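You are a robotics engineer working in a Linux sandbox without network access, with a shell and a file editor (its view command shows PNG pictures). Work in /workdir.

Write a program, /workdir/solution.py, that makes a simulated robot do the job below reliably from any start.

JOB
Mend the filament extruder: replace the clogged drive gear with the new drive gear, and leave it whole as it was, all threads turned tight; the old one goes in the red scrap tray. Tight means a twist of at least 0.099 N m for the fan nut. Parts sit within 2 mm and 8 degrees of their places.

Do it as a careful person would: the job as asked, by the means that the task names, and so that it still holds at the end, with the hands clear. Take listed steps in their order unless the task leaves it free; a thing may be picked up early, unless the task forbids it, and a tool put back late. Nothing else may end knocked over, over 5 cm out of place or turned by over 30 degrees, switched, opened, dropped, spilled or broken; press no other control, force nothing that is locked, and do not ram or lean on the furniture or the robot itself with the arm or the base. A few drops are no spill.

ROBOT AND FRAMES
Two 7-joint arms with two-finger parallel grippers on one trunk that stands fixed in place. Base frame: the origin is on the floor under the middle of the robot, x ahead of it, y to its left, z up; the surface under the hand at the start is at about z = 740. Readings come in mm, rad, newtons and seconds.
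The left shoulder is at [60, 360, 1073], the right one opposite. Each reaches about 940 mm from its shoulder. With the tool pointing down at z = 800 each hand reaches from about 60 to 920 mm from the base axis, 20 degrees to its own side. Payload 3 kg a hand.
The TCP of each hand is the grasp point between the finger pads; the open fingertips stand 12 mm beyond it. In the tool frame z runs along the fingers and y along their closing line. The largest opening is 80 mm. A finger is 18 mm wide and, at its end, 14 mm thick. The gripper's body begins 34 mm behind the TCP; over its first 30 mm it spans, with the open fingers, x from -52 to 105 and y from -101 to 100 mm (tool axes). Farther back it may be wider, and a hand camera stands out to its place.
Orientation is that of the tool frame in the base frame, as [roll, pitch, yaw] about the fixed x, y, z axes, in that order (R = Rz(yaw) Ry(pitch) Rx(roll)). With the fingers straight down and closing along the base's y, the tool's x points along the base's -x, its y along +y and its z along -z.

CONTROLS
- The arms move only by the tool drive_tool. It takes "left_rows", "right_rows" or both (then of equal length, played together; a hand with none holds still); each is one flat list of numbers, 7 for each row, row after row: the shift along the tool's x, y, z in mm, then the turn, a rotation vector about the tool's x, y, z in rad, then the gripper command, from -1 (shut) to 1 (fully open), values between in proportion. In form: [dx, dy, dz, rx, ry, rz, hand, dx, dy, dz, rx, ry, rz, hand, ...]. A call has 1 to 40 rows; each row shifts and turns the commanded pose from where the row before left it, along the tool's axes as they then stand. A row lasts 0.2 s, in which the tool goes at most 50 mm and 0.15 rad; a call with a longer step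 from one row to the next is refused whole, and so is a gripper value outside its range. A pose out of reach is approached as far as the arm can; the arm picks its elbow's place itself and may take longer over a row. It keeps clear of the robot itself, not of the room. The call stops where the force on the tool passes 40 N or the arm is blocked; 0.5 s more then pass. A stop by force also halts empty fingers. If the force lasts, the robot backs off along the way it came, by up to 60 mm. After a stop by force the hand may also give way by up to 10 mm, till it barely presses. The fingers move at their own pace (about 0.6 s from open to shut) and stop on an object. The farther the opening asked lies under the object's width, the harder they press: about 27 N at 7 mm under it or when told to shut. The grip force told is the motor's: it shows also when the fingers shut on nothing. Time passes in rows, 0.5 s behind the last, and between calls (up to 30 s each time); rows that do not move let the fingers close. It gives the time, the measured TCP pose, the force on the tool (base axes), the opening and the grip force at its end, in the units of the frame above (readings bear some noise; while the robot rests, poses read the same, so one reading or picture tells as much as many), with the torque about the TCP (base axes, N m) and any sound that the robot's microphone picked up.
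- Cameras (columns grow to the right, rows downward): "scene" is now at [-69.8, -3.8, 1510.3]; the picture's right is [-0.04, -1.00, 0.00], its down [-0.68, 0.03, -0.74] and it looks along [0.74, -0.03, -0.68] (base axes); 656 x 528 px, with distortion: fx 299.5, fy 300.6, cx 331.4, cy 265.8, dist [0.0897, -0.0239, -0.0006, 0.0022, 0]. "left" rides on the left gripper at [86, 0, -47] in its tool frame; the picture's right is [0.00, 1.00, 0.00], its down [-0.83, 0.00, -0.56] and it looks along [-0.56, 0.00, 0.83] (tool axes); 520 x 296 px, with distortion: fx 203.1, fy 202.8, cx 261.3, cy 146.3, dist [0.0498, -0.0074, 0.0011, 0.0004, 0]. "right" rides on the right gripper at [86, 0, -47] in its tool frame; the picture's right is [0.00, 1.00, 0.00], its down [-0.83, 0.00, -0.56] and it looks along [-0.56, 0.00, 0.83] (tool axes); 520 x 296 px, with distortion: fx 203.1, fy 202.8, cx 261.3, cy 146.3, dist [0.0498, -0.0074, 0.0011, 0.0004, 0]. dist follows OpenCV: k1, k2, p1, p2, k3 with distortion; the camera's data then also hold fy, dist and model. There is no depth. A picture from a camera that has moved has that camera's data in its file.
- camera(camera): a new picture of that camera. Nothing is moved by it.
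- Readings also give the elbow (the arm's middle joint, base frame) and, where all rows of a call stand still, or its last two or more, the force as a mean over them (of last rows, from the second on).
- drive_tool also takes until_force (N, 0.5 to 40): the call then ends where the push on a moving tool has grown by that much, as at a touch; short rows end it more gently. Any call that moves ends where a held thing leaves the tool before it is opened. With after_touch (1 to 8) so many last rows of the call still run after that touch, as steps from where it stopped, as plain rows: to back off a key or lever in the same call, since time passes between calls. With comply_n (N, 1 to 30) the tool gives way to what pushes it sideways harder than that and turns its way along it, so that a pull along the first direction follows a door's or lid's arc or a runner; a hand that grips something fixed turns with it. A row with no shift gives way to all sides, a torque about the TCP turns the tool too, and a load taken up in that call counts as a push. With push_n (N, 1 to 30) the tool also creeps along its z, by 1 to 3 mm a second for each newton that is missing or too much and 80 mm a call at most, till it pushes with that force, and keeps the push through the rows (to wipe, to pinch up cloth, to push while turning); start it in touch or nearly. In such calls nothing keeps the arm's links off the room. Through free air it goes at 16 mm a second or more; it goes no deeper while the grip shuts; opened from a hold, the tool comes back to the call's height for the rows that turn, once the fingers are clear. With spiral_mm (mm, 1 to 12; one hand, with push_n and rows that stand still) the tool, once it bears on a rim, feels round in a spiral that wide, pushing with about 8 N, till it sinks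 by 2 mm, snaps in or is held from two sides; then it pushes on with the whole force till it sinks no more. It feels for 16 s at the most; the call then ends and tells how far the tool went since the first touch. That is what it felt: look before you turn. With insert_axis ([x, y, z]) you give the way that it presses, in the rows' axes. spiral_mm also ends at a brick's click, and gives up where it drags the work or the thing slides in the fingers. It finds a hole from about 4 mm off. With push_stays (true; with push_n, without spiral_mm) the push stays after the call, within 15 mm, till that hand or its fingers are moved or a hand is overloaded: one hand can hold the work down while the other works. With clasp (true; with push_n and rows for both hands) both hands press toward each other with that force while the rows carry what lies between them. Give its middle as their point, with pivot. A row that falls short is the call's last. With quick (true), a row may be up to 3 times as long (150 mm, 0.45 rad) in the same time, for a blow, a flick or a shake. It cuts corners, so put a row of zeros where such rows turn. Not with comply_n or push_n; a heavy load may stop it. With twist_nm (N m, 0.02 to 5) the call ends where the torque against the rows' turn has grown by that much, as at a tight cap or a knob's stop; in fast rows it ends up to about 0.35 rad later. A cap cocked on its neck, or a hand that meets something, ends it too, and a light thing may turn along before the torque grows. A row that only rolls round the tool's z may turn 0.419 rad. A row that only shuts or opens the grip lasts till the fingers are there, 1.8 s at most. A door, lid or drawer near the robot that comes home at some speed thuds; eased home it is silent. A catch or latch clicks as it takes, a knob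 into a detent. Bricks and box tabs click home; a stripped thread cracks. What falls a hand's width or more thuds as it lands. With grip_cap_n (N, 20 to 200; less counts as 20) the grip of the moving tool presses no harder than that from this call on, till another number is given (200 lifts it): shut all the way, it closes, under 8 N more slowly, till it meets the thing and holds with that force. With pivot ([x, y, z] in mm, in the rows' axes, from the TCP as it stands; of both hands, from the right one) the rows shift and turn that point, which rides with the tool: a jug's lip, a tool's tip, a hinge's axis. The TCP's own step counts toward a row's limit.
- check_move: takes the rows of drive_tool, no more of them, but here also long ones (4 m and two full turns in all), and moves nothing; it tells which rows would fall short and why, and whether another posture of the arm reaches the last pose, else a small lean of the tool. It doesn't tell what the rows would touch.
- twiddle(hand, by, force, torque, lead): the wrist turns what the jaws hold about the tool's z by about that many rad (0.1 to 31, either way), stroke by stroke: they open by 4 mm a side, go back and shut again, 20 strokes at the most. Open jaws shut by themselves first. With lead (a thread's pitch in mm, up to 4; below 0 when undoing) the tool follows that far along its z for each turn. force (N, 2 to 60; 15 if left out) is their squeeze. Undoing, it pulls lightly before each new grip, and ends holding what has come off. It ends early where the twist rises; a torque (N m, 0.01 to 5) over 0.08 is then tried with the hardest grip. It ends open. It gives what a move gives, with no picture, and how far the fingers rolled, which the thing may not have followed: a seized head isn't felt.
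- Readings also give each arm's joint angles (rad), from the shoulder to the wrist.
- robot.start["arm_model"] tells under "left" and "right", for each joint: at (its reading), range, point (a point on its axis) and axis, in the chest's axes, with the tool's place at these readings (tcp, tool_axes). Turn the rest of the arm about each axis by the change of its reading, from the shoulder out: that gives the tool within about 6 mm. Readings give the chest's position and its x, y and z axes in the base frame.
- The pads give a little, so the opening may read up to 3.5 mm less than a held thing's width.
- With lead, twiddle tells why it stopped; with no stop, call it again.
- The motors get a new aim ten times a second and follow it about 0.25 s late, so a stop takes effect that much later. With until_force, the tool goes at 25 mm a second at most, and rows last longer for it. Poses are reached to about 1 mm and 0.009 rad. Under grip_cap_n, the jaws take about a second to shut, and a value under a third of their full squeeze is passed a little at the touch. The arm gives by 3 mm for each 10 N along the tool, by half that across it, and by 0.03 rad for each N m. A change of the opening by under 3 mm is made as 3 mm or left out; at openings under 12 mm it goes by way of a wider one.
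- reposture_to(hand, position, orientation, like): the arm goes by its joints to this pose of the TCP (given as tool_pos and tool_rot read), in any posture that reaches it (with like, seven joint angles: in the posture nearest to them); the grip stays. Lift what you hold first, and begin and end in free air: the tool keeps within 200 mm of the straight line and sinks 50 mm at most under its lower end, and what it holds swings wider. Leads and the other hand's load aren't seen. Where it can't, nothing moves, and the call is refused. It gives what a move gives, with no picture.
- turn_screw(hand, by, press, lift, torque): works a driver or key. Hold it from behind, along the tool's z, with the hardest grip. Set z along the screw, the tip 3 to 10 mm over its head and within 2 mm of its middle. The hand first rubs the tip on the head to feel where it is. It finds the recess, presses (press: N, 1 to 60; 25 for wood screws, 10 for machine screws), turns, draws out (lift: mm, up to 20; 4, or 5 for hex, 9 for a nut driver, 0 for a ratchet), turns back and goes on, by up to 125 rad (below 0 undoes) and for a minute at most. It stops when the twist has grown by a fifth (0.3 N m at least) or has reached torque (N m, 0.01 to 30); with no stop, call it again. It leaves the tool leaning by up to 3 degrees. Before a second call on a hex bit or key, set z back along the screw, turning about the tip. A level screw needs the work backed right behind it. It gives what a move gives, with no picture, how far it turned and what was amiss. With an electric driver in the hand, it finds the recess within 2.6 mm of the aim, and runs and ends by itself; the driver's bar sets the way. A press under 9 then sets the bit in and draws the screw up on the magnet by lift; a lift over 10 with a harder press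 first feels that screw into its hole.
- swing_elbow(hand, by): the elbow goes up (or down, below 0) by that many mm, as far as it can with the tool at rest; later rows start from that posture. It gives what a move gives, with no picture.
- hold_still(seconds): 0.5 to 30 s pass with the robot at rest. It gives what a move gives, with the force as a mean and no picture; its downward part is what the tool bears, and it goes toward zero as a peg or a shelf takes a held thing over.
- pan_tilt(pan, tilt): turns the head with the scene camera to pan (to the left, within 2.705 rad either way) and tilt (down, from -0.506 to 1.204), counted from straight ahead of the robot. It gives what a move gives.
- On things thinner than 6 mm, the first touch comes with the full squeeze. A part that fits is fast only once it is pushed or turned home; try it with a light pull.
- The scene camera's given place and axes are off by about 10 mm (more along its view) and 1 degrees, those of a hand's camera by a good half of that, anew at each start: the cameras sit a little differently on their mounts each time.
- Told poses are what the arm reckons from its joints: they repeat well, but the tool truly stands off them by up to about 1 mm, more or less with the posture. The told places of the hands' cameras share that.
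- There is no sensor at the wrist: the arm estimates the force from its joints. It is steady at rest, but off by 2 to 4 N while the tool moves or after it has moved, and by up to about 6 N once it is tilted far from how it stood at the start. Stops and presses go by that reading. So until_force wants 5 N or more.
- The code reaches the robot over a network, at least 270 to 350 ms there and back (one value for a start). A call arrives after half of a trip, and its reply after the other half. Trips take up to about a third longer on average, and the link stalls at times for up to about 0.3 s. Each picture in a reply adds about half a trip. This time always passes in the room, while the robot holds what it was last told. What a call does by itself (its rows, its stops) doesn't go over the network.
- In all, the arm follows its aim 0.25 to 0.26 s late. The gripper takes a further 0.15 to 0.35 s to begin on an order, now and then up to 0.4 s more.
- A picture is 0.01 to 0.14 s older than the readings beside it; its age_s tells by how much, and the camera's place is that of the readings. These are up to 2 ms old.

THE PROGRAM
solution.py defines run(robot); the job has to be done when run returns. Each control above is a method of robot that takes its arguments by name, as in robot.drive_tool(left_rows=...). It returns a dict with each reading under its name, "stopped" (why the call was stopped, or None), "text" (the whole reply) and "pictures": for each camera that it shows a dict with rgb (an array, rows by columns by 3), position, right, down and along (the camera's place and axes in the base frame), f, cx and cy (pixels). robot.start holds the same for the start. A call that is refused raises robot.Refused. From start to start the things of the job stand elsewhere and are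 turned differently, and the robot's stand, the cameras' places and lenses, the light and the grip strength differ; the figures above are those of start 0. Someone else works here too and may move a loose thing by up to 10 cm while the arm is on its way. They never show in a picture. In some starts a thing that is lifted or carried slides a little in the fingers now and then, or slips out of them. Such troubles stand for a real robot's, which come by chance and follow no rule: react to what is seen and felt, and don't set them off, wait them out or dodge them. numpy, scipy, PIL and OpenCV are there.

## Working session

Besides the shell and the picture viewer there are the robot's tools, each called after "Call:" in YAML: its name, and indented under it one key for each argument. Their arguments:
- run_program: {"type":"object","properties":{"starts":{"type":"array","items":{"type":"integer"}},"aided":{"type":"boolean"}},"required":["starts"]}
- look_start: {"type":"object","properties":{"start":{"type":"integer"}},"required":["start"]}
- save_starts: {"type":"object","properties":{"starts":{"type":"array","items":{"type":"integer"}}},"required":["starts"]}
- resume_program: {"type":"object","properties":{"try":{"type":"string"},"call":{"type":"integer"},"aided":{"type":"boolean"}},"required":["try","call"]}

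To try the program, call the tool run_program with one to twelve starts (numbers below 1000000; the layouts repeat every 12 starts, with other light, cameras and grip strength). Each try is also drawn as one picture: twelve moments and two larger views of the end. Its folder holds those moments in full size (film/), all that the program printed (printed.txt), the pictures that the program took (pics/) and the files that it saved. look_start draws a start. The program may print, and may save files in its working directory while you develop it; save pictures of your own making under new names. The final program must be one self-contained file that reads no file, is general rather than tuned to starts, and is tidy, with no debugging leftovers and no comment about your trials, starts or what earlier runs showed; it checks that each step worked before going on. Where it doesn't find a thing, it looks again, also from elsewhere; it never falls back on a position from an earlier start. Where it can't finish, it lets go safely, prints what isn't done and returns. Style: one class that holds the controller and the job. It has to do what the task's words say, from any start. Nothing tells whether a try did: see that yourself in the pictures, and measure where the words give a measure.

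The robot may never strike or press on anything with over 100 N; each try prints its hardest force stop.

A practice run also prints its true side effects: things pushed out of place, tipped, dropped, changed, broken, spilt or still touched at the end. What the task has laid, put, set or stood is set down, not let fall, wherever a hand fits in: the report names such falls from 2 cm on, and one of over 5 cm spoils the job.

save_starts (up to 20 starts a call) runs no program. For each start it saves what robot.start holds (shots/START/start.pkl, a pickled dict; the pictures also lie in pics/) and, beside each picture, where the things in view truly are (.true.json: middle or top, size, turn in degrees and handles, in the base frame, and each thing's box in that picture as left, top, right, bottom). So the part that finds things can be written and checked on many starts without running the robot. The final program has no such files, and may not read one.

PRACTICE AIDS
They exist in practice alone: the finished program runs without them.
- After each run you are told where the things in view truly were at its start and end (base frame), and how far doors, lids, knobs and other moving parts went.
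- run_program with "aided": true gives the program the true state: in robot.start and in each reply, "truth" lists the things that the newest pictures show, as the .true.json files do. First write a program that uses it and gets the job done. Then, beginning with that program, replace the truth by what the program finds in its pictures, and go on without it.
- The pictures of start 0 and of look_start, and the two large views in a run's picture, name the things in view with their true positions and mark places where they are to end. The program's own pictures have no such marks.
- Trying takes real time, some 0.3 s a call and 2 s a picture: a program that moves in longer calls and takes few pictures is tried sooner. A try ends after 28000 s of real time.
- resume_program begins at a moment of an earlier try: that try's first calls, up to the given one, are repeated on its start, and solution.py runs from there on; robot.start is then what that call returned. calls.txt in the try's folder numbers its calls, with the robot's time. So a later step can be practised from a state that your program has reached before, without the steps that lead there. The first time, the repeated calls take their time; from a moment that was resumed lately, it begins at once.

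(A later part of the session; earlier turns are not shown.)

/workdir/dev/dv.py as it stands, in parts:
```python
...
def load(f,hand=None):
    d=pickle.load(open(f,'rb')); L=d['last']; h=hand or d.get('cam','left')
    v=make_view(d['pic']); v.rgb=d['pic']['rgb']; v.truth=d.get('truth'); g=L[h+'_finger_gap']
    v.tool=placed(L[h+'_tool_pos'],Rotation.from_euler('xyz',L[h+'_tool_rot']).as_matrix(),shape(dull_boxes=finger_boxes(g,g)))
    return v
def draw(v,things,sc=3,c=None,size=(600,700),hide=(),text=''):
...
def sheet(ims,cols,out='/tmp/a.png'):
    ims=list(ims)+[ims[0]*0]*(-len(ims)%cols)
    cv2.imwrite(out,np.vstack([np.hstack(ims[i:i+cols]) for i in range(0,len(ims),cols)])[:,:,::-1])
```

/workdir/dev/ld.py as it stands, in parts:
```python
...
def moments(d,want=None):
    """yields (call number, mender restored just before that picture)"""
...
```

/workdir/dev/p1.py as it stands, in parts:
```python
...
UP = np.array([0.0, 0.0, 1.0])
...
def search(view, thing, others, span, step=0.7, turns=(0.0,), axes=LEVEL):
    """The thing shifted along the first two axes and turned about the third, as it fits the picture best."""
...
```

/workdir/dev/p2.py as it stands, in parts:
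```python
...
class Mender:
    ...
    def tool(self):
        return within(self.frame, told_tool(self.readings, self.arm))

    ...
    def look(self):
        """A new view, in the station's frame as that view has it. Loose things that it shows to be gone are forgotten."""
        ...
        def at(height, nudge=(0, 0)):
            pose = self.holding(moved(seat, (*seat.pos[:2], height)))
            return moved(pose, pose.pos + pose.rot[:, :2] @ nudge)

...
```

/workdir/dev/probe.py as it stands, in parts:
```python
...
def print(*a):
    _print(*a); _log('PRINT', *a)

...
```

Call:
run_program:
  starts: [20,21,22,23,24,25,26,27,28,29,30,7]
  aided: true

```text
start 20: the program ran to its end; ended at 869 s after 467 calls; force stops 0; side effects: none; picture: runs/015_start20/film.png
truly, at the start (base frame, mm): new drive gear middle [659.0, 100.0, 758.0], turned -73.0 degrees; heat sink middle [715.0, 30.0, 816.0], turned -90.0 degrees; nylon spacer middle [730.0, 14.0, 827.0], turned -90.0 degrees; nylon spacer middle [699.0, 45.0, 827.0], turned -90.0 degrees; cooling fan middle [715.0, 30.0, 837.0], turned -90.0 degrees; fan guard middle [715.0, 30.0, 844.0], turned -90.0 degrees; fan nut middle [730.0, 14.0, 853.0], turned -90.0 degrees; fan nut middle [699.0, 45.0, 853.0], turned -90.0 degrees; red scrap tray top [794.0, -92.0, 752.0], turned 70.0 degrees; extruder motor middle [690.0, 19.0, 801.0], turned -90.0 degrees
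truly, at the end (base frame, mm): new drive gear middle [713.0, 29.0, 799.0], turned -72.0 degrees; heat sink middle [713.0, 30.0, 816.0], turned -90.0 degrees; nylon spacer middle [728.0, 13.0, 827.0], turned -90.0 degrees; nylon spacer middle [698.0, 45.0, 827.0], turned -90.0 degrees; cooling fan middle [713.0, 30.0, 837.0], turned -90.0 degrees; fan guard middle [713.0, 29.0, 844.0], turned -90.0 degrees; fan nut middle [728.0, 14.0, 853.0], turned -9.0 degrees; fan nut middle [697.0, 45.0, 853.0], turned -119.0 degrees; clogged drive gear middle [792.0, -92.0, 762.0], turned -65.0 degrees; red scrap tray top [792.0, -92.0, 752.0], turned 70.0 degrees
The extruder is mended.

start 21: the program ran to its end; ended at 644 s after 347 calls; force stops 0; side effects: none; picture: runs/015_start21/film.png
truly, at the start (base frame, mm): new drive gear middle [621.0, -3.0, 758.0], turned 160.0 degrees; heat sink middle [715.0, 130.0, 816.0], turned -90.0 degrees; nylon spacer middle [730.0, 114.0, 827.0], turned -90.0 degrees; nylon spacer middle [699.0, 145.0, 827.0], turned -90.0 degrees; cooling fan middle [715.0, 130.0, 837.0], turned -90.0 degrees; fan guard middle [715.0, 130.0, 844.0], turned -90.0 degrees; fan nut middle [730.0, 114.0, 853.0], turned -90.0 degrees; fan nut middle [699.0, 145.0, 853.0], turned -90.0 degrees; red scrap tray top [736.0, -22.0, 752.0], turned 92.0 degrees; extruder motor middle [690.0, 119.0, 801.0], turned -90.0 degrees; teal kit board middle [755.0, 130.0, 762.0], turned -90.0 degrees; scrap tray middle [736.0, -22.0, 759.0], turned 92.0 degrees
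truly, at the end (base frame, mm): new drive gear middle [715.0, 130.0, 798.0], turned 160.0 degrees; heat sink middle [714.0, 130.0, 816.0], turned -90.0 degrees; nylon spacer middle [730.0, 114.0, 827.0], turned -66.0 degrees; nylon spacer middle [699.0, 146.0, 827.0], turned -90.0 degrees; cooling fan middle [714.0, 130.0, 837.0], turned -91.0 degrees; fan guard middle [754.0, 220.0, 750.0], turned -90.0 degrees; fan nut middle [649.0, 161.0, 754.0], turned -177.0 degrees; fan nut middle [695.0, 221.0, 754.0], turned 168.0 degrees; clogged drive gear middle [735.0, -22.0, 762.0], turned -90.0 degrees; red scrap tray top [736.0, -22.0, 752.0], turned 92.0 degrees
clogged gear: the fingers met something on their way down
clogged gear: the fingers met something on their way down
fan guard: no hand can take it as it lies
fan guard: no hand can take it as it lies
fan guard: no hand can take it as it lies
fan guard: no hand can take it as it lies
Giving up: the fan guard keeps failing. Not done: put on fan guard, put on fan nut, put on fan nut.

start 22: the program ran to its end; ended at 489 s after 258 calls; force stops 0; side effects: none; picture: runs/015_start22/film.png
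truly, at the start (base frame, mm): new drive gear middle [566.0, -53.0, 758.0], turned -118.0 degrees; heat sink middle [665.0, 30.0, 816.0], turned -90.0 degrees; nylon spacer middle [680.0, 14.0, 827.0], turned -90.0 degrees; nylon spacer middle [649.0, 45.0, 827.0], turned -90.0 degrees; cooling fan middle [665.0, 30.0, 837.0], turned -90.0 degrees; fan guard middle [665.0, 30.0, 844.0], turned -90.0 degrees; fan nut middle [680.0, 14.0, 853.0], turned -90.0 degrees; fan nut middle [649.0, 45.0, 853.0], turned -90.0 degrees; red scrap tray top [727.0, -100.0, 752.0], turned 165.0 degrees; scrap tray middle [727.0, -100.0, 759.0], turned 165.0 degrees; extruder motor middle [640.0, 19.0, 801.0], turned -90.0 degrees; teal kit board middle [705.0, 30.0, 762.0], turned -90.0 degrees
truly, at the end (base frame, mm): new drive gear middle [565.0, -54.0, 758.0], turned -118.0 degrees; heat sink middle [584.0, 229.0, 753.0], turned -89.0 degrees; nylon spacer middle [704.0, 179.0, 753.0], turned -90.0 degrees; nylon spacer middle [584.0, 169.0, 753.0], turned -90.0 degrees; cooling fan middle [644.0, 179.0, 753.0], turned -90.0 degrees; fan guard middle [704.0, 119.0, 750.0], turned -89.0 degrees; fan nut middle [594.0, 119.0, 754.0], turned 35.0 degrees; fan nut middle [643.0, 118.0, 754.0], turned 104.0 degrees; clogged drive gear middle [664.0, 30.0, 798.0], turned -72.0 degrees; red scrap tray top [726.0, -101.0, 752.0], turned 165.0 degrees
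clogged gear: it slipped out of the fingers
clogged gear: the fingers met something on their way down
clogged gear: the fingers met something on their way down
clogged gear: the fingers met something on their way down
Giving up: the clogged gear keeps failing. Not done: scrap clogged gear, put on new gear, put on heat sink, put on spacer, put on spacer, put on fan, put on fan guard, put on fan nut, put on fan nut.

start 23: the program ran to its end; ended at 600 s after 332 calls; force stops 0; side effects: none; picture: runs/015_start23/film.png
truly, at the start (base frame, mm): new drive gear middle [637.0, 73.0, 758.0], turned -43.0 degrees; heat sink middle [715.0, 180.0, 816.0], turned -90.0 degrees; nylon spacer middle [730.0, 164.0, 827.0], turned -90.0 degrees; nylon spacer middle [699.0, 195.0, 827.0], turned -90.0 degrees; cooling fan middle [715.0, 180.0, 837.0], turned -90.0 degrees; fan guard middle [715.0, 180.0, 844.0], turned -90.0 degrees; fan nut middle [730.0, 164.0, 853.0], turned -90.0 degrees; fan nut middle [699.0, 195.0, 853.0], turned -90.0 degrees; red scrap tray top [744.0, -21.0, 752.0], turned -45.0 degrees; scrap tray middle [744.0, -21.0, 759.0], turned -45.0 degrees; extruder motor middle [690.0, 169.0, 801.0], turned -90.0 degrees; teal kit board middle [755.0, 180.0, 762.0], turned -90.0 degrees
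truly, at the end (base frame, mm): new drive gear middle [713.0, 180.0, 798.0], turned -32.0 degrees; heat sink middle [645.0, 350.0, 753.0], turned -89.0 degrees; nylon spacer middle [754.0, 330.0, 753.0], turned -90.0 degrees; nylon spacer middle [633.0, 319.0, 753.0], turned -90.0 degrees; cooling fan middle [693.0, 329.0, 753.0], turned -90.0 degrees; fan guard middle [753.0, 271.0, 750.0], turned -90.0 degrees; fan nut middle [644.0, 270.0, 754.0], turned -12.0 degrees; fan nut middle [693.0, 268.0, 754.0], turned 160.0 degrees; clogged drive gear middle [743.0, -22.0, 762.0], turned -90.0 degrees; red scrap tray top [743.0, -21.0, 752.0], turned -45.0 degrees; extruder motor middle [688.0, 169.0, 801.0], turned -90.0 degrees
new gear: it did not go on as it was held
heat sink: it slipped out of the fingers
heat sink: no hand can take it as it lies
heat sink: no hand can take it as it lies
heat sink: no hand can take it as it lies
Giving up: the heat sink keeps failing. Not done: put on heat sink, put on spacer, put on spacer, put on fan, put on fan guard, put on fan nut, put on fan nut.

start 24: the program ran to its end; ended at 1088 s after 569 calls; force stops 0; side effects: none; picture: runs/015_start24/film.png
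truly, at the start (base frame, mm): new drive gear middle [662.0, 105.0, 758.0], turned -27.0 degrees; heat sink middle [765.0, 130.0, 816.0], turned -90.0 degrees; nylon spacer middle [749.0, 145.0, 827.0], turned -90.0 degrees; cooling fan middle [765.0, 130.0, 837.0], turned -90.0 degrees; fan guard middle [765.0, 130.0, 844.0], turned -90.0 degrees; fan nut middle [780.0, 114.0, 853.0], turned -90.0 degrees; fan nut middle [749.0, 145.0, 853.0], turned -90.0 degrees; red scrap tray top [809.0, -56.0, 752.0], turned 110.0 degrees
truly, at the end (base frame, mm): new drive gear middle [764.0, 131.0, 798.0], turned -15.0 degrees; heat sink middle [764.0, 130.0, 816.0], turned -90.0 degrees; nylon spacer middle [779.0, 115.0, 827.0], turned -91.0 degrees; nylon spacer middle [748.0, 147.0, 827.0], turned -90.0 degrees; cooling fan middle [764.0, 131.0, 837.0], turned -90.0 degrees; fan guard middle [764.0, 130.0, 844.0], turned -90.0 degrees; fan nut middle [779.0, 115.0, 853.0], turned 3.0 degrees; fan nut middle [748.0, 146.0, 853.0], turned -36.0 degrees; clogged drive gear middle [800.0, -58.0, 762.0], turned -93.0 degrees; red scrap tray top [808.0, -55.0, 752.0], turned 110.0 degrees
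new gear: it did not go on as it was held
new gear: it did not go on as it was held
The extruder is mended.

start 25: the program ran to its end; ended at 466 s after 243 calls; force stops 0; side effects: none; picture: runs/015_start25/film.png
truly, at the start (base frame, mm): new drive gear middle [735.0, 122.0, 758.0], turned 157.0 degrees; heat sink middle [765.0, 30.0, 816.0], turned -90.0 degrees; nylon spacer middle [749.0, 45.0, 827.0], turned -90.0 degrees; cooling fan middle [765.0, 30.0, 837.0], turned -90.0 degrees; fan guard middle [765.0, 30.0, 844.0], turned -90.0 degrees; fan nut middle [780.0, 14.0, 853.0], turned -90.0 degrees; fan nut middle [749.0, 45.0, 853.0], turned -90.0 degrees; clogged drive gear middle [765.0, 30.0, 799.0], turned -90.0 degrees; red scrap tray top [769.0, -177.0, 752.0], turned -134.0 degrees; extruder motor middle [740.0, 19.0, 801.0], turned -90.0 degrees; teal kit board middle [805.0, 30.0, 762.0], turned -90.0 degrees; scrap tray middle [769.0, -177.0, 759.0], turned -134.0 degrees
truly, at the end (base frame, mm): new drive gear middle [735.0, 122.0, 758.0], turned 157.0 degrees; heat sink middle [805.0, 229.0, 753.0], turned -90.0 degrees; nylon spacer middle [685.0, 170.0, 753.0], turned -90.0 degrees; nylon spacer middle [804.0, 160.0, 753.0], turned -90.0 degrees; cooling fan middle [686.0, 231.0, 753.0], turned -90.0 degrees; fan guard middle [744.0, 177.0, 750.0], turned -90.0 degrees; fan nut middle [684.0, 120.0, 754.0], turned -98.0 degrees; fan nut middle [785.0, 118.0, 754.0], turned 129.0 degrees; clogged drive gear middle [764.0, 30.0, 798.0], turned -90.0 degrees; red scrap tray top [769.0, -177.0, 752.0], turned -134.0 degrees
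clogged gear: the fingers met something on their way down
clogged gear: the fingers met something on their way down
clogged gear: the fingers met something on their way down
clogged gear: the fingers met something on their way down
Giving up: the clogged gear keeps failing. Not done: scrap clogged gear, put on new gear, put on heat sink, put on spacer, put on spacer, put on fan, put on fan guard, put on fan nut, put on fan nut.

start 26: the program ran to its end; ended at 510 s after 258 calls; force stops 0; side effects: none; picture: runs/015_start26/film.png
truly, at the start (base frame, mm): new drive gear middle [616.0, -11.0, 758.0], turned -48.0 degrees; heat sink middle [715.0, -20.0, 816.0], turned -90.0 degrees; nylon spacer middle [730.0, -36.0, 827.0], turned -90.0 degrees; nylon spacer middle [699.0, -5.0, 827.0], turned -90.0 degrees; cooling fan middle [715.0, -20.0, 837.0], turned -90.0 degrees; fan guard middle [715.0, -20.0, 844.0], turned -90.0 degrees; fan nut middle [730.0, -36.0, 853.0], turned -90.0 degrees; fan nut middle [699.0, -5.0, 853.0], turned -90.0 degrees; red scrap tray top [706.0, -225.0, 752.0], turned -152.0 degrees; scrap tray middle [706.0, -225.0, 759.0], turned -152.0 degrees; extruder motor middle [690.0, -31.0, 801.0], turned -90.0 degrees
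truly, at the end (base frame, mm): new drive gear middle [616.0, -11.0, 758.0], turned -48.0 degrees; heat sink middle [634.0, 178.0, 753.0], turned -90.0 degrees; nylon spacer middle [754.0, 130.0, 753.0], turned -90.0 degrees; nylon spacer middle [635.0, 118.0, 753.0], turned -90.0 degrees; cooling fan middle [694.0, 129.0, 753.0], turned -90.0 degrees; fan guard middle [754.0, 69.0, 750.0], turned -90.0 degrees; fan nut middle [645.0, 70.0, 754.0], turned 172.0 degrees; fan nut middle [695.0, 69.0, 754.0], turned 41.0 degrees; clogged drive gear middle [715.0, -20.0, 798.0], turned -90.0 degrees; red scrap tray top [706.0, -225.0, 752.0], turned -152.0 degrees; scrap tray middle [706.0, -225.0, 759.0], turned -152.0 degrees
clogged gear: the fingers met something on their way down
clogged gear: the fingers met something on their way down
clogged gear: the fingers met something on their way down
clogged gear: the fingers met something on their way down
Giving up: the clogged gear keeps failing. Not done: scrap clogged gear, put on new gear, put on heat sink, put on spacer, put on spacer, put on fan, put on fan guard, put on fan nut, put on fan nut.

start 27: the program ran to its end; ended at 458 s after 236 calls; force stops 0; side effects: none; picture: runs/015_start27/film.png
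truly, at the start (base frame, mm): new drive gear middle [664.0, -64.0, 758.0], turned -164.0 degrees; heat sink middle [715.0, 30.0, 816.0], turned -90.0 degrees; nylon spacer middle [730.0, 14.0, 827.0], turned -90.0 degrees; nylon spacer middle [699.0, 45.0, 827.0], turned -90.0 degrees; cooling fan middle [715.0, 30.0, 837.0], turned -90.0 degrees; fan guard middle [715.0, 30.0, 844.0], turned -90.0 degrees; fan nut middle [730.0, 14.0, 853.0], turned -90.0 degrees; fan nut middle [699.0, 45.0, 853.0], turned -90.0 degrees; clogged drive gear middle [715.0, 30.0, 799.0], turned -90.0 degrees; red scrap tray top [746.0, -99.0, 752.0], turned -125.0 degrees; extruder motor middle [690.0, 19.0, 801.0], turned -90.0 degrees; scrap tray middle [746.0, -99.0, 759.0], turned -125.0 degrees; teal kit board middle [755.0, 30.0, 762.0], turned -90.0 degrees
truly, at the end (base frame, mm): new drive gear middle [664.0, -64.0, 758.0], turned -164.0 degrees; heat sink middle [635.0, 230.0, 753.0], turned -90.0 degrees; nylon spacer middle [755.0, 179.0, 753.0], turned -90.0 degrees; nylon spacer middle [635.0, 169.0, 753.0], turned -90.0 degrees; cooling fan middle [694.0, 180.0, 753.0], turned -90.0 degrees; fan guard middle [754.0, 120.0, 750.0], turned -91.0 degrees; fan nut middle [644.0, 121.0, 754.0], turned -150.0 degrees; fan nut middle [695.0, 120.0, 754.0], turned -179.0 degrees; clogged drive gear middle [715.0, 30.0, 798.0], turned -90.0 degrees; red scrap tray top [746.0, -99.0, 752.0], turned -125.0 degrees
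clogged gear: the fingers met something on their way down
clogged gear: the fingers met something on their way down
clogged gear: the fingers met something on their way down
clogged gear: the fingers met something on their way down
Giving up: the clogged gear keeps failing. Not done: scrap clogged gear, put on new gear, put on heat sink, put on spacer, put on spacer, put on fan, put on fan guard, put on fan nut, put on fan nut.

start 28: the program ran to its end; ended at 501 s after 260 calls; force stops 0; side effects: none; picture: runs/015_start28/film.png
truly, at the start (base frame, mm): new drive gear middle [566.0, -12.0, 758.0], turned -110.0 degrees; heat sink middle [665.0, 130.0, 816.0], turned -90.0 degrees; nylon spacer middle [680.0, 114.0, 827.0], turned -90.0 degrees; nylon spacer middle [649.0, 145.0, 827.0], turned -90.0 degrees; cooling fan middle [665.0, 130.0, 837.0], turned -90.0 degrees; fan guard middle [665.0, 130.0, 844.0], turned -90.0 degrees; fan nut middle [680.0, 114.0, 853.0], turned -90.0 degrees; fan nut middle [649.0, 145.0, 853.0], turned -90.0 degrees; red scrap tray top [664.0, -77.0, 752.0], turned 52.0 degrees; extruder motor middle [640.0, 119.0, 801.0], turned -90.0 degrees; scrap tray middle [664.0, -77.0, 759.0], turned 52.0 degrees; teal kit board middle [705.0, 130.0, 762.0], turned -90.0 degrees
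truly, at the end (base frame, mm): new drive gear middle [665.0, 130.0, 798.0], turned -110.0 degrees; heat sink middle [642.0, 198.0, 761.0], turned -86.0 degrees; nylon spacer middle [705.0, 280.0, 753.0], turned -90.0 degrees; nylon spacer middle [585.0, 270.0, 753.0], turned -90.0 degrees; cooling fan middle [645.0, 279.0, 753.0], turned -90.0 degrees; fan guard middle [705.0, 220.0, 750.0], turned -90.0 degrees; fan nut middle [595.0, 220.0, 754.0], turned 171.0 degrees; clogged drive gear middle [665.0, -77.0, 762.0], turned -91.0 degrees; red scrap tray top [664.0, -77.0, 752.0], turned 52.0 degrees; extruder motor middle [640.0, 119.0, 801.0], turned -90.0 degrees
heat sink: it slipped out of the fingers
heat sink: no hand can take it as it lies
heat sink: no hand can take it as it lies
heat sink: no hand can take it as it lies
Giving up: the heat sink keeps failing. Not done: put on heat sink, put on spacer, put on spacer, put on fan, put on fan guard, put on fan nut, put on fan nut.

start 29: the program ran to its end; ended at 913 s after 475 calls; force stops 0; side effects: none; picture: runs/015_start29/film.png
truly, at the start (base frame, mm): new drive gear middle [648.0, -102.0, 758.0], turned 151.0 degrees; heat sink middle [715.0, 80.0, 816.0], turned -90.0 degrees; nylon spacer middle [730.0, 64.0, 827.0], turned -90.0 degrees; nylon spacer middle [699.0, 95.0, 827.0], turned -90.0 degrees; cooling fan middle [715.0, 80.0, 837.0], turned -90.0 degrees; fan guard middle [715.0, 80.0, 844.0], turned -90.0 degrees; fan nut middle [730.0, 64.0, 853.0], turned -90.0 degrees; fan nut middle [699.0, 95.0, 853.0], turned -90.0 degrees; red scrap tray top [785.0, -100.0, 752.0], turned -90.0 degrees; extruder motor middle [690.0, 69.0, 801.0], turned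 -90.0 degrees; teal kit board middle [755.0, 80.0, 762.0], turned -90.0 degrees; scrap tray middle [785.0, -100.0, 759.0], turned -90.0 degrees
truly, at the end (base frame, mm): new drive gear middle [714.0, 80.0, 798.0], turned 151.0 degrees; heat sink middle [714.0, 80.0, 816.0], turned -90.0 degrees; nylon spacer middle [730.0, 64.0, 827.0], turned -90.0 degrees; nylon spacer middle [698.0, 95.0, 827.0], turned -91.0 degrees; cooling fan middle [714.0, 80.0, 837.0], turned -90.0 degrees; fan guard middle [714.0, 79.0, 844.0], turned -91.0 degrees; fan nut middle [729.0, 64.0, 853.0], turned -107.0 degrees; fan nut middle [698.0, 95.0, 853.0], turned -126.0 degrees; clogged drive gear middle [784.0, -101.0, 762.0], turned 180.0 degrees; red scrap tray top [784.0, -100.0, 752.0], turned -90.0 degrees
The extruder is mended.

start 30: the program ran to its end; ended at 474 s after 250 calls; force stops 0; side effects: none; picture: runs/015_start30/film.png
truly, at the start (base frame, mm): new drive gear middle [620.0, -147.0, 758.0], turned 153.0 degrees; heat sink middle [715.0, 30.0, 816.0], turned -90.0 degrees; nylon spacer middle [730.0, 14.0, 827.0], turned -90.0 degrees; nylon spacer middle [699.0, 45.0, 827.0], turned -90.0 degrees; cooling fan middle [715.0, 30.0, 837.0], turned -90.0 degrees; fan guard middle [715.0, 30.0, 844.0], turned -90.0 degrees; fan nut middle [730.0, 14.0, 853.0], turned -90.0 degrees; fan nut middle [699.0, 45.0, 853.0], turned -90.0 degrees; red scrap tray top [825.0, 21.0, 752.0], turned -65.0 degrees; extruder motor middle [690.0, 19.0, 801.0], turned -90.0 degrees; teal kit board middle [755.0, 30.0, 762.0], turned -90.0 degrees; scrap tray middle [825.0, 21.0, 759.0], turned -65.0 degrees; extruder leaflet middle [1025.0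, -198.0, 873.0], turned -92.0 degrees
truly, at the end (base frame, mm): new drive gear middle [620.0, -147.0, 758.0], turned 153.0 degrees; heat sink middle [635.0, 229.0, 753.0], turned -90.0 degrees; nylon spacer middle [755.0, 180.0, 753.0], turned -89.0 degrees; nylon spacer middle [635.0, 169.0, 753.0], turned -66.0 degrees; cooling fan middle [693.0, 180.0, 753.0], turned -90.0 degrees; fan guard middle [755.0, 120.0, 750.0], turned -90.0 degrees; fan nut middle [645.0, 120.0, 754.0], turned 131.0 degrees; fan nut middle [694.0, 119.0, 754.0], turned 98.0 degrees; clogged drive gear middle [715.0, 30.0, 798.0], turned -90.0 degrees; red scrap tray top [825.0, 21.0, 752.0], turned -65.0 degrees
clogged gear: the fingers met something on their way down
clogged gear: the fingers met something on their way down
clogged gear: the fingers met something on their way down
clogged gear: the fingers met something on their way down
Giving up: the clogged gear keeps failing. Not done: scrap clogged gear, put on new gear, put on heat sink, put on spacer, put on spacer, put on fan, put on fan guard, put on fan nut, put on fan nut.

start 7: the program ran to its end; ended at 493 s after 257 calls; force stops 0; side effects: none; picture: runs/015_start7/film.png
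truly, at the start (base frame, mm): new drive gear middle [674.0, -184.0, 758.0], turned -147.0 degrees; heat sink middle [715.0, 30.0, 816.0], turned -90.0 degrees; nylon spacer middle [699.0, 45.0, 827.0], turned -90.0 degrees; cooling fan middle [715.0, 30.0, 837.0], turned -90.0 degrees; fan guard middle [715.0, 30.0, 844.0], turned -90.0 degrees; fan nut middle [730.0, 14.0, 853.0], turned -90.0 degrees; fan nut middle [699.0, 45.0, 853.0], turned -90.0 degrees; red scrap tray top [785.0, -150.0, 752.0], turned -90.0 degrees; extruder motor middle [690.0, 19.0, 801.0], turned -90.0 degrees
truly, at the end (base frame, mm): new drive gear middle [674.0, -184.0, 758.0], turned -147.0 degrees; heat sink middle [637.0, 232.0, 753.0], turned -91.0 degrees; nylon spacer middle [755.0, 180.0, 753.0], turned -90.0 degrees; nylon spacer middle [635.0, 170.0, 753.0], turned -90.0 degrees; cooling fan middle [695.0, 179.0, 753.0], turned -90.0 degrees; fan guard middle [755.0, 120.0, 750.0], turned -90.0 degrees; fan nut middle [645.0, 122.0, 754.0], turned 50.0 degrees; fan nut middle [696.0, 121.0, 754.0], turned 104.0 degrees; clogged drive gear middle [715.0, 30.0, 798.0], turned -90.0 degrees; red scrap tray top [785.0, -150.0, 752.0], turned -90.0 degrees
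clogged gear: the fingers met something on their way down
clogged gear: the fingers met something on their way down
clogged gear: the fingers met something on their way down
clogged gear: the fingers met something on their way down
Giving up: the clogged gear keeps failing. Not done: scrap clogged gear, put on new gear, put on heat sink, put on spacer, put on spacer, put on fan, put on fan guard, put on fan nut, put on fan nut.
```

```bash
cd /workdir/runs; for s in 7 20 22 25 29; do echo == $s; grep -A9 "STEP scrap" 015_start$s/log.txt | head -10 | grep -v look | cut -c1-150| tail -n +2; done; grep -A9 "STEP scrap" 014_start13/log.txt | grep -v look | cut -c1-150
```

```text
== 7
  220 t411 pick.approach.travel l [713.5, 30.0, 874.8] F [0.0, 0.9, 0.0] g 20.4 0.1 q7 -0.904 
  222 t414 pick.approach.go l [715.1, 30.3, 831.3] F [0.6, 2.6, 2.0] g 20.4 0.0 q7 -0.899 
  223 t415 pick.approach.go l [715.5, 31.1, 820.0] F [-0.6, 2.4, 6.3] g 20.4 0.1 q7 -0.895 
PRINT clogged gear: the fingers met something on their way down
  224 t418 _run_code.take_stock.go l [715.4, 31.0, 872.0] F [0.0, 0.7, -0.1] g 20.4 0.0 q7 -0.909 
  225 t421 take_stock.face.travel l [634.6, 170.5, 950.7] F [2.2, 1.4, 1.3] g 79.9 0.0 q7 0.386 
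  227 t426 take_stock.face.travel l [630.2, -90.1, 948.5] F [0.3, 3.6, 1.1] g 79.9 0.0 q7 0.77 
== 20
  207 t385 pick.approach.travel l [709.6, 31.2, 876.5] F [0.8, 0.3, -1.3] g 20.3 0.1 q7 -0.902 
  209 t387 pick.approach.go l [714.0, 29.4, 831.7] F [1.1, 0.6, -0.3] g 20.3 0.1 q7 -0.894 
  210 t389 pick.approach.go l [713.6, 30.1, 819.0] F [0.1, 0.9, 2.3] g 20.3 0.0 q7 -0.899 
  212 t391 pick.grasp.set_fingers l [713.7, 30.1, 819.0] F [-0.3, 1.1, 3.1] g 11.2 29.9 q7 -0.899 
  213 t393 fetch.pick.go l [713.4, 29.2, 872.5] F [0.2, -0.2, -2.3] g 11.2 30.1 q7 -0.911 
  214 t396 fetch.set_down.travel l [703.6, -59.9, 789.8] F [1.2, 0.5, -1.3] g 11.2 30.3 q7 -0.461 
== 22
  220 t412 pick.approach.travel l [665.6, 29.4, 874.3] F [-1.4, 1.7, 0.3] g 20.4 0.0 q7 -0.815 
  222 t415 pick.approach.go l [664.9, 28.8, 831.8] F [-2.3, 0.6, 0.2] g 20.4 0.0 q7 -0.798 
  223 t416 pick.approach.go l [665.7, 29.2, 819.9] F [-0.8, 1.3, 5.3] g 20.4 0.1 q7 -0.794 
  225 t418 pick.grasp.set_fingers l [664.8, 29.1, 819.9] F [-3.8, 2.8, 6.2] g 11.2 30.2 q7 -0.794 
  226 t420 fetch.pick.go l [665.7, 29.4, 843.0] F [-0.3, -0.3, -0.4] g 0.0 21.5 q7 -0.803 >> stopped in row 4 (left hand): the held thing left the too
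PRINT clogged gear: it slipped out of the fingers
  227 t421 _run_code.take_stock.set_fingers l [665.7, 29.3, 843.0] F [-0.5, -0.6, -0.6] g 20.1 0.1 q7 -0.803 
== 25
  206 t384 pick.approach.travel l [763.2, 30.0, 874.5] F [0.1, -0.9, -0.2] g 20.5 0.0 q7 -0.97 
  208 t386 pick.approach.go l [765.6, 30.4, 831.4] F [-0.8, -1.7, 0.9] g 20.5 0.0 q7 -0.972 
  209 t388 pick.approach.go l [764.4, 28.8, 820.0] F [-1.1, 0.1, 4.0] g 20.5 0.0 q7 -0.965 
PRINT clogged gear: the fingers met something on their way down
  210 t390 _run_code.take_stock.go l [764.4, 29.2, 870.8] F [-0.1, -1.1, 1.0] g 20.5 0.0 q7 -0.972 
  211 t392 take_stock.face.travel l [764.2, 29.2, 877.8] F [-1.0, -0.8, -0.2] g 20.5 0.0 q7 -0.974 
  212 t396 take_stock.face.travel l [682.1, 169.3, 949.4] F [-0.7, -1.9, 1.7] g 79.8 0.0 q7 0.391 
== 29
  213 t404 pick.approach.travel l [714.1, 79.6, 874.2] F [-1.5, 1.6, 0.0] g 20.4 0.1 q7 -0.97 
  215 t407 pick.approach.go l [714.2, 79.8, 832.2] F [-3.2, 1.5, 2.2] g 20.4 0.1 q7 -0.953 
  216 t409 pick.approach.go l [714.5, 79.1, 819.4] F [-4.0, 3.6, 5.8] g 20.4 0.0 q7 -0.948 
  218 t411 pick.grasp.set_fingers l [714.6, 79.1, 819.4] F [-4.6, 3.7, 7.1] g 11.1 34.1 q7 -0.96 
  219 t413 fetch.pick.go l [714.1, 79.2, 871.5] F [-1.8, 1.0, -1.3] g 11.1 34.4 q7 -0.974 
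  220 t416 fetch.set_down.travel l [706.0, -11.3, 789.5] F [-1.1, 2.0, 0.4] g 11.1 33.8 q7 -0.485 
STEP scrap clogged gear call 200 t 379.3 cpu 9
  201 t384 pick.approach.travel l [764.7, 32.3, 856.1] F [0.5, -1.3, 0.0] g 20.2 0.1 q7 -0.188 
  203 t386 pick.approach.go l [763.8, 32.2, 830.8] F [-0.2, -0.4, 0.2] g 20.2 0.1 q7 -0.178 
  204 t388 pick.approach.go l [764.2, 32.4, 817.5] F [-0.1, -0.2, 1.7] g 20.2 0.0 q7 -0.18 
  206 t390 pick.grasp.set_fingers l [764.1, 32.4, 817.6] F [-0.4, -0.6, 1.9] g 11.0 34.3 q7 -0.18 
  207 t392 fetch.pick.go l [763.7, 31.8, 856.0] F [0.6, -1.2, -1.6] g 11.0 34.2 q7 -0.182 
  208 t395 fetch.set_down.travel l [714.2, -57.8, 788.0] F [0.3, 0.1, 0.9] g 11.0 34.2 q7 -0.415 
```

```bash
cd /workdir/runs; for s in 7 20 21 22 23 24 25 26 27 28 29 30; do echo == $s; grep -hE "GONE|SLID|slipped|NOSIGHT|NOSEAT" 015_start$s/log.txt | cut -c1-170; grep "hold firm" 015_start$s/log.txt | python -c "
import sys,re
for l in sys.stdin:
    m=re.search(r'TRUE shift \[(.*)\] tilt (\S+)',l)
    if m:
        v=[float(x) for x in m[1].split()]
        if max(map(abs,v))>1.4 or float(m[2])>2: print(l.strip()[:170])
"; done
```

```text
== 7
== 20
== 21
    GONE fan nut pos [-69.09  90.74   0.01] rot [ 0. -0. -0.] score 0.03 n 90 tint 0.00 TRUE d [50.4  0.1 -0. ] yaw 168.0 tilt 0 z [748.0, 761.0]
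== 22
PRINT clogged gear: it slipped out of the fingers
== 23
PRINT heat sink: it slipped out of the fingers
hold firm new gear d [0.   0.07 0.18] turn [ 0. -0.  0.] score 0.45 n 57 TRUE shift [ 0.5  0.1 -0.5] tilt 3
hold firm new gear d [-0.    0.07 -0.09] turn [0. 0. 0.] score 0.42 n 56 TRUE shift [0.6 0.  0.1] tilt 4
hold firm new gear d [ 0.01 -0.   -0.11] turn [0. 0. 0.] score 0.49 n 55 TRUE shift [ 1.  -0.1  0.3] tilt 3
hold firm new gear d [0.01 0.03 0.21] turn [ 0. -0. -0.] score 0.48 n 56 TRUE shift [ 1.4 -0.5  0.3] tilt 4
== 24
hold firm clogged gear d [-0.    0.11 -0.25] turn [ 0. -0.  0.] score 0.36 n 57 TRUE shift [ 0.9  0.  -0.7] tilt 6
hold firm new gear d [ 0.    0.03 -0.26] turn [ 0. -0. -0.] score 0.34 n 55 TRUE shift [-0.3 -0.6  0.1] tilt 7
hold firm new gear d [ 0.    0.01 -0.02] turn [ 0. -0. -0.] score 0.39 n 55 TRUE shift [-0.7  0.   0.2] tilt 5
hold firm new gear d [-0.   -0.04 -0.1 ] turn [0. 0. 0.] score 0.38 n 55 TRUE shift [ 0.5 -0.6 -0.1] tilt 3
hold firm new gear d [0.01 0.05 0.  ] turn [0. 0. 0.] score 0.44 n 55 TRUE shift [ 0.4 -1.1 -0.5] tilt 3
hold firm new gear d [-0.    0.05 -0.37] turn [ 0. -0. -0.] score 0.32 n 55 TRUE shift [-0.5  0.   0.2] tilt 7
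hold firm new gear d [ 0.    0.04 -0.01] turn [ 0. -0. -0.] score 0.40 n 55 TRUE shift [-0.4 -0.1  0.4] tilt 6
hold firm new gear d [0.   0.03 0.03] turn [ 0. -0. -0.] score 0.40 n 55 TRUE shift [-0.  -0.7 -0.2] tilt 5
hold firm spacer d [-0.    0.02 -0.24] turn [0. 0. 0.] score 0.39 n 30 TRUE shift [ 1.5 -0.6 -1.2] tilt 0
== 25
== 26
== 27
hold firm fan nut d [0.   0.05 0.39] turn [ 0. -0.  0.] score 0.50 n 58 TRUE shift [ 1.6 -0.7  0.4] tilt 0
hold firm heat sink d [ 0.04  0.05 -0.03] turn [ 0. -0. -0.] score 0.62 n 165 TRUE shift [ 1.5 -0.5 -0.2] tilt 0
== 28
PRINT heat sink: it slipped out of the fingers
hold firm spacer d [-0.    0.03 -0.28] turn [ 0. -0.  0.] score 0.49 n 30 TRUE shift [ 1.5  0.5 -0.3] tilt 0
== 29
== 30
```

```bash
cd /workdir/runs; grep -A42 "STEP put_on new gear" 015_start24/log.txt | grep -v " look \|hold slid" | head -32 | cut -c1-150; for s in 20 21 23 28 29; do grep "hold firm new" 015_start$s/log.txt | head -1 | cut -c1-170; done
```

```text
STEP put_on new gear call 231 t 450.4 cpu 15
  232 t458 use.go_home.travel r [420.5, -400.6, 1018.5] F [-0.8, 0.8, 0.3] g 20.2 0.0 q7 -0.304 
  233 t463 pick.approach.travel l [663.6, 105.1, 805.9] F [0.3, -0.3, 1.6] g 20.2 0.1 q7 -1.293 
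    sight new gear pos [-103.08  -25.12    0.  ] rot [ 0.   -0.   -0.39] score 0.62 n 79 tint 0.97 TRUE d [ 0.   0.8 -0. ] yaw -27.0 tilt 0 z [748.0, 
  235 t466 pick.approach.go l [662.5, 103.8, 792.1] F [0.0, -0.1, 2.1] g 20.2 0.1 q7 -1.299 
  236 t468 pick.approach.go l [661.7, 104.1, 776.2] F [-0.3, -0.1, 2.5] g 20.2 0.1 q7 -1.292 
    sight new gear pos [-102.99  -24.95    0.01] rot [-0.   -0.   -0.39] score 0.50 n 79 tint 0.99 TRUE d [-0.1  0.8 -0.4] yaw -27.0 tilt 0 z [748.0, 
  238 t470 pick.grasp.set_fingers l [661.9, 104.1, 776.3] F [-0.2, -0.4, 3.0] g 11.3 24.2 q7 -1.288 
  239 t471 fetch.pick.go l [661.6, 104.5, 788.3] F [0.1, -0.6, 0.8] g 11.3 24.0 q7 -1.293 
  240 t474 put_on.slide_on.travel l [764.9, 129.2, 874.0] F [-0.9, -1.4, 1.7] g 11.3 24.5 q7 -1.107 
  241 t476 put_on.slide_on.go l [764.7, 129.4, 841.5] F [-0.5, -0.6, 1.5] g 11.3 24.4 q7 -1.094 
    hold firm new gear d [-0.    0.09  0.1 ] turn [0. 0. 0.] score 0.45 n 55 TRUE shift [ 0.4  0.3 -0.4] tilt 0
  243 t478 put_on.slide_on.go l [764.8, 129.2, 836.9] F [-1.0, -0.4, 2.3] g 11.3 23.9 q7 -1.093 
  244 t480 put_on.slide_on.go l [765.2, 128.8, 830.1] F [-1.1, -0.6, 1.9] g 11.3 24.0 q7 -1.1 
  245 t482 put_on.slide_on.go l [765.2, 129.3, 819.0] F [-0.4, -0.6, 2.2] g 11.3 24.0 q7 -1.093 
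  246 t483 put_on.slide_on.go l [765.2, 129.4, 818.9] F [0.3, -1.3, 6.4] g 11.3 23.8 q7 -1.1 
  247 t485 put_on.slide_on.go l [764.5, 130.3, 837.9] F [-0.7, 0.3, 0.2] g 11.3 24.1 q7 -1.098 
    hold firm new gear d [-0.    0.09 -0.04] turn [0. 0. 0.] score 0.36 n 55 TRUE shift [ 0.5  0.4 -0.1] tilt 2
  249 t487 put_on.slide_on.go l [764.6, 130.2, 837.9] F [-0.6, 0.3, 0.2] g 11.3 23.7 q7 -1.098 
  250 t489 put_on.slide_on.go l [764.7, 130.3, 829.7] F [-0.4, 0.2, 1.8] g 11.3 24.2 q7 -1.093 
  251 t491 put_on.slide_on.go l [765.1, 129.8, 820.9] F [-0.3, -2.1, 4.9] g 11.3 23.6 q7 -1.096 
  252 t493 put_on.slide_on.go l [764.8, 129.7, 819.1] F [-2.0, -3.1, 8.6] g 11.3 24.1 q7 -1.096 
  253 t494 put_on.slide_on.go l [764.4, 132.1, 836.0] F [-0.1, 0.2, 0.5] g 11.3 23.9 q7 -1.1 
    hold firm new gear d [ 0.    0.03 -0.26] turn [ 0. -0. -0.] score 0.34 n 55 TRUE shift [-0.3 -0.6  0.1] tilt 7
  255 t496 put_on.slide_on.go l [764.6, 128.7, 836.9] F [0.1, 0.5, 0.9] g 11.3 24.2 q7 -1.096 
  256 t498 put_on.slide_on.go l [764.8, 128.5, 836.5] F [0.0, 0.5, 1.4] g 11.3 23.9 q7 -1.105 >> stopped in row 6 (left hand): the force on the tool c
  257 t499 put_on.slide_on.go l [764.6, 129.5, 840.9] F [0.7, -0.3, 0.5] g 11.3 24.1 q7 -1.093 
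    hold firm new gear d [ 0.    0.01 -0.02] turn [ 0. -0. -0.] score 0.39 n 55 TRUE shift [-0.7  0.   0.2] tilt 5
  259 t501 put_on.slide_on.go l [764.6, 129.4, 836.7] F [0.5, -1.0, 0.7] g 11.3 24.0 q7 -1.098 
  260 t503 put_on.slide_on.go l [765.5, 130.1, 834.5] F [-0.1, -1.1, 1.2] g 11.3 23.8 q7 -1.098 >> stopped in row 6 (left hand): the force on the tool
  261 t504 put_on.slide_on.go l [764.4, 130.3, 840.6] F [-0.5, -0.6, 0.9] g 11.3 24.2 q7 -1.098 
    hold firm new gear d [-0.   -0.04 -0.1 ] turn [0. 0. 0.] score 0.38 n 55 TRUE shift [ 0.5 -0.6 -0.1] tilt 3
    hold firm new gear d [ 0.   -0.07 -0.28] turn [-0.  0.  0.] score 0.41 n 57 TRUE shift [-0.5  0.3 -0.4] tilt 1
    hold firm new gear d [-0.    0.05 -0.15] turn [ 0. -0. -0.] score 0.55 n 59 TRUE shift [ 0.4 -0.5  0.2] tilt 0
    hold firm new gear d [-0.    0.07 -0.38] turn [ 0. -0.  0.] score 0.50 n 57 TRUE shift [ 1.2 -0.2 -0.8] tilt 1
    hold firm new gear d [-0.   -0.02 -0.42] turn [ 0. -0.  0.] score 0.47 n 57 TRUE shift [ 0.8  0.3 -0.5] tilt 2
    hold firm new gear d [-0.    0.08 -0.2 ] turn [ 0. -0.  0.] score 0.44 n 57 TRUE shift [0.3 0.7 0.1] tilt 1
```

```bash
cd /workdir/runs; for s in 23 28; do echo == $s; grep -B4 -A16 "PRINT heat sink: it slipped" 015_start$s/log.txt | grep -v " look \|hold slid" | cut -c1-190; done; echo == 21; grep -A14 "GONE" 015_start21/log.txt | grep -v " look " | cut -c1-170
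```

```text
== 23
    sight heat sink pos [-79.79 199.15   0.14] rot [-0.   -0.    0.01] score 0.56 n 190 tint 0.99 TRUE d [-0.5  1.4 -0.2] yaw -90.0 tilt 0 z [748.0, 759.0]
  308 t549 pick.grasp.set_fingers l [633.7, 378.1, 760.7] F [-0.7, -1.0, -0.9] g 39.5 29.2 q7 -1.326 
  309 t550 fetch.pick.go l [633.7, 378.9, 772.7] F [-1.2, -1.3, 1.9] g 39.5 28.9 q7 -1.337 
  310 t552 put_on.slide_on.travel l [658.7, 317.4, 812.3] F [0.1, -0.8, -1.8] g 14.5 0.0 q7 -1.264 >> stopped in row 5 (left hand): the held thing left the tool; the commanded pose is now th
PRINT heat sink: it slipped out of the fingers
  311 t554 _run_code.take_stock.set_fingers l [658.8, 317.6, 812.5] F [0.3, -0.4, -1.4] g 51.9 0.0 q7 -1.262 
  312 t555 _run_code.take_stock.go l [658.8, 317.4, 822.6] F [-0.1, 1.5, 0.0] g 51.9 0.1 q7 -1.269 
STEP find heat sink call 312 t 555.0 cpu 16
  313 t559 find.face.travel l [599.2, 317.5, 915.9] F [-1.0, -0.4, 0.0] g 79.8 0.2 q7 0.126 
  315 t561 find.face.travel l [648.9, 349.9, 831.0] F [-0.8, 0.6, 0.7] g 79.8 0.2 q7 0.098 
    recog heat sink pos [-67.93 169.67   0.01] rot [ 0.   -0.   -3.13] score 0.54 n 212 tint 1.00 TRUE d [-0.6  0.3 -0.5] yaw -89.0 tilt 0 z [748.0, 759.0]
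    recog heat sink pos [-67.94 169.65   0.01] rot [-0.   -0.    0.01] score 0.54 n 212 tint 1.00 TRUE d [-0.6  0.3 -0.5] yaw -89.0 tilt 0 z [748.0, 759.0]
    recog heat sink pos [-73.7  169.58  11.  ] rot [-3.14 -0.01  0.  ] score 0.40 n 176 tint 0.95 TRUE d [ 5.2  0.4 -0.5] yaw -89.0 tilt 0 z [748.0, 759.0]
STEP put_on heat sink call 316 t 561.3 cpu 18
PRINT heat sink: no hand can take it as it lies
  317 t565 _run_code.take_stock.go l [649.1, 350.1, 840.8] F [0.5, 0.3, -1.1] g 79.8 0.1 q7 0.094 
  318 t568 take_stock.face.travel l [630.9, 320.2, 950.9] F [0.7, 1.6, -0.6] g 79.8 0.1 q7 0.112 
  320 t572 take_stock.face.travel l [631.6, 60.1, 949.2] F [0.5, 0.1, 2.2] g 79.8 0.0 q7 0.583 
== 28
    sight heat sink pos [-81.56 199.96  -0.09] rot [ 0.    0.   -0.04] score 0.42 n 197 tint 0.99 TRUE d [-0.2  1.8 -0.5] yaw -90.0 tilt 0 z [748.0, 759.0]
  236 t447 pick.grasp.set_fingers l [584.2, 331.3, 762.8] F [0.4, -0.7, -1.9] g 39.2 29.2 q7 -1.196 
  237 t448 fetch.pick.go l [584.3, 331.3, 773.9] F [0.3, -1.0, -3.5] g 39.2 29.1 q7 -1.21 
  238 t451 put_on.slide_on.travel l [641.2, 190.8, 868.1] F [1.5, -1.1, -2.8] g 31.4 0.0 q7 -1.075 >> stopped in row 10 (left hand): the held thing left the tool; the commanded pose is now t
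PRINT heat sink: it slipped out of the fingers
  239 t453 _run_code.take_stock.set_fingers l [641.2, 191.1, 867.9] F [1.9, -0.5, -2.4] g 52.3 0.1 q7 -1.075 
  240 t454 _run_code.take_stock.go l [641.0, 190.6, 878.3] F [0.5, -1.3, -1.8] g 52.3 0.0 q7 -1.084 
STEP find heat sink call 240 t 454.1 cpu 14
  241 t458 find.face.travel l [581.6, 190.9, 917.0] F [1.3, -1.4, -3.1] g 80.0 0.0 q7 0.377 
  243 t461 find.face.travel l [644.7, 194.3, 831.2] F [0.9, -1.1, -2.2] g 80.0 0.1 q7 -0.091 
    recog heat sink pos [-16.56  69.86  -0.  ] rot [0.   0.   2.86] score 0.33 n 183 tint 0.97 TRUE d [-6.2 -1.7  7.5] yaw -86.0 tilt 22 z [748.0, 773.0]
    recog heat sink pos [-18.08  71.26  -0.  ] rot [-0.   -0.    2.91] score 0.33 n 201 tint 0.95 TRUE d [-4.7 -3.1  7.5] yaw -86.0 tilt 22 z [748.0, 773.0]
    recog heat sink pos [-17.59  67.7   11.  ] rot [-3.14 -0.12 -0.  ] score 0.31 n 181 tint 1.00 TRUE d [-5.1  0.5  7.5] yaw -86.0 tilt 22 z [748.0, 773.0]
STEP put_on heat sink call 244 t 460.7 cpu 16
PRINT heat sink: no hand can take it as it lies
  245 t465 _run_code.take_stock.go l [644.2, 194.0, 841.3] F [0.1, -1.4, -4.0] g 80.0 0.1 q7 -0.096 
  246 t468 take_stock.face.travel l [584.2, 270.3, 950.0] F [0.0, -1.1, -2.3] g 80.0 0.1 q7 0.195 
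  248 t472 take_stock.face.travel l [580.6, 9.3, 949.6] F [1.5, -1.2, -2.3] g 80.0 0.1 q7 0.696 
== 21
    GONE fan nut pos [-69.09  90.74   0.01] rot [ 0. -0. -0.] score 0.03 n 90 tint 0.00 TRUE d [50.4  0.1 -0. ] yaw 168.0 tilt 0 z [748.0, 761.0]
    sight spacer pos [ 40.   149.85  -0.  ] rot [-0.  0. -0.] score 0.60 n 60 tint 1.00 TRUE d [-0.3  1.2 -0.1] yaw -90.0 tilt 0 z [748.0, 758.0]
STEP find fan nut call 185 t 353.9 cpu 10
  186 t358 find.face.travel l [584.5, 222.0, 917.5] F [-0.3, -1.8, -2.3] g 79.6 0.1 q7 0.3 
  188 t362 find.face.travel l [743.6, 229.8, 821.7] F [-1.0, -0.5, -0.7] g 79.6 0.1 q7 0.279 
    recog fan nut pos [31.23 96.24  7.85] rot [ 0.04 -2.2  -2.2 ] score 0.40 n 82 tint 0.25 TRUE d [-51.  -10.7  -1.7] yaw 168.0 tilt 0 z [748.0, 761.0]
    recog fan nut pos [29.89 95.79 12.4 ] rot [-3.14 -0.   -0.  ] score 0.35 n 62 tint 0.17 TRUE d [-49.8  -4.1  -0. ] yaw 168.0 tilt 0 z [748.0, 761.0]
    recog fan nut pos [31.44 90.17 -0.  ] rot [0. 0. 0.] score 0.34 n 60 tint 0.05 TRUE d [-51.3   1.5  -0. ] yaw 168.0 tilt 0 z [748.0, 761.0]
STEP take_off heat sink call 189 t 362.1 cpu 12
  190 t367 pick.approach.travel l [712.9, 129.7, 873.9] F [-1.0, -1.6, -1.6] g 51.5 0.0 q7 -1.002 
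  192 t370 pick.approach.go l [714.4, 128.6, 839.2] F [-1.0, -1.9, -0.6] g 51.5 0.1 q7 -0.986 
```

```bash
cd /workdir/dev; python - <<'E'
import pickle,numpy as np
d=pickle.load(open('/workdir/shots/0/start.pkl','rb'))
am=d['arm_model']['left']
print(am.keys() if isinstance(am,dict) else type(am))
for j in am['joints']: print(j)
print(am['tcp'],am['tool_axes'])
E
grep -n "sight new gear\|sight clogged\|recog new" ../runs/015_start20/log.txt ../runs/015_start29/log.txt -B1 | grep look | cut -c1-60
cat > /tmp/h.py <<'E'
import sys; sys.path.insert(0,'/workdir/dev')
from ld import *
ims=[]
for d in ('015_start20','015_start29','015_start21'):
    got={}
    for n,m in moments('/workdir/runs/'+d):
        if not m.arm.calibrated: continue
        for p in (m.new_gear,m.old_gear):
            if p.at and not p.seated and p is not m.held and norm((p.at.pos-m.tool().pos)[:2])<5 and 40<m.tool().pos[2]<75 and p.name not in got:
                v=m.look(); v.rgb=m.rgb; got[p.name]=1; ims.append(draw(v,[],6,p.at.pos+UP*10,(220,300),text=p.name))
if os.path.exists('/tmp/a.png'): os.remove('/tmp/a.png')
sheet(ims,len(ims))
E
python /tmp/h.py
```

```text
dict_keys(['at', 'range', 'point', 'axis', 'slides', 'tcp', 'tool_axes'])
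../runs/015_start20/log.txt-20-    19 look [-0.73  0.16  0.2
../runs/015_start20/log.txt-254-    219 look [ 0.55 -0.21  0
../runs/015_start20/log.txt-261-    226 look [ 0.5  -0.63 -0
../runs/015_start20/log.txt-265-    229 look [ 0.06 -0.12 -0
../runs/015_start20/log.txt-279-    239 look [ 0.36 -0.2  -0
../runs/015_start20/log.txt-284-    242 look [-1.32  0.4  -0
../runs/015_start20/log.txt-288-    245 look [-0.85  0.3  -0
../runs/015_start29/log.txt-20-    19 look [-1.47 -0.14  0.3
../runs/015_start29/log.txt-260-    225 look [-0.14 -0.11 -0
../runs/015_start29/log.txt-267-    232 look [-0.01  0.1  -0
../runs/015_start29/log.txt-271-    235 look [ 0.27  0.34 -0
../runs/015_start29/log.txt-285-    245 look [ 0.73 -0.1  -0
../runs/015_start29/log.txt-290-    248 look [-0.51 -0.17  0
../runs/015_start29/log.txt-294-    251 look [-0.53  0.13  0Traceback (most recent call last):
  File "<stdin>", line 5, in <module>
KeyError: 'joints'
```

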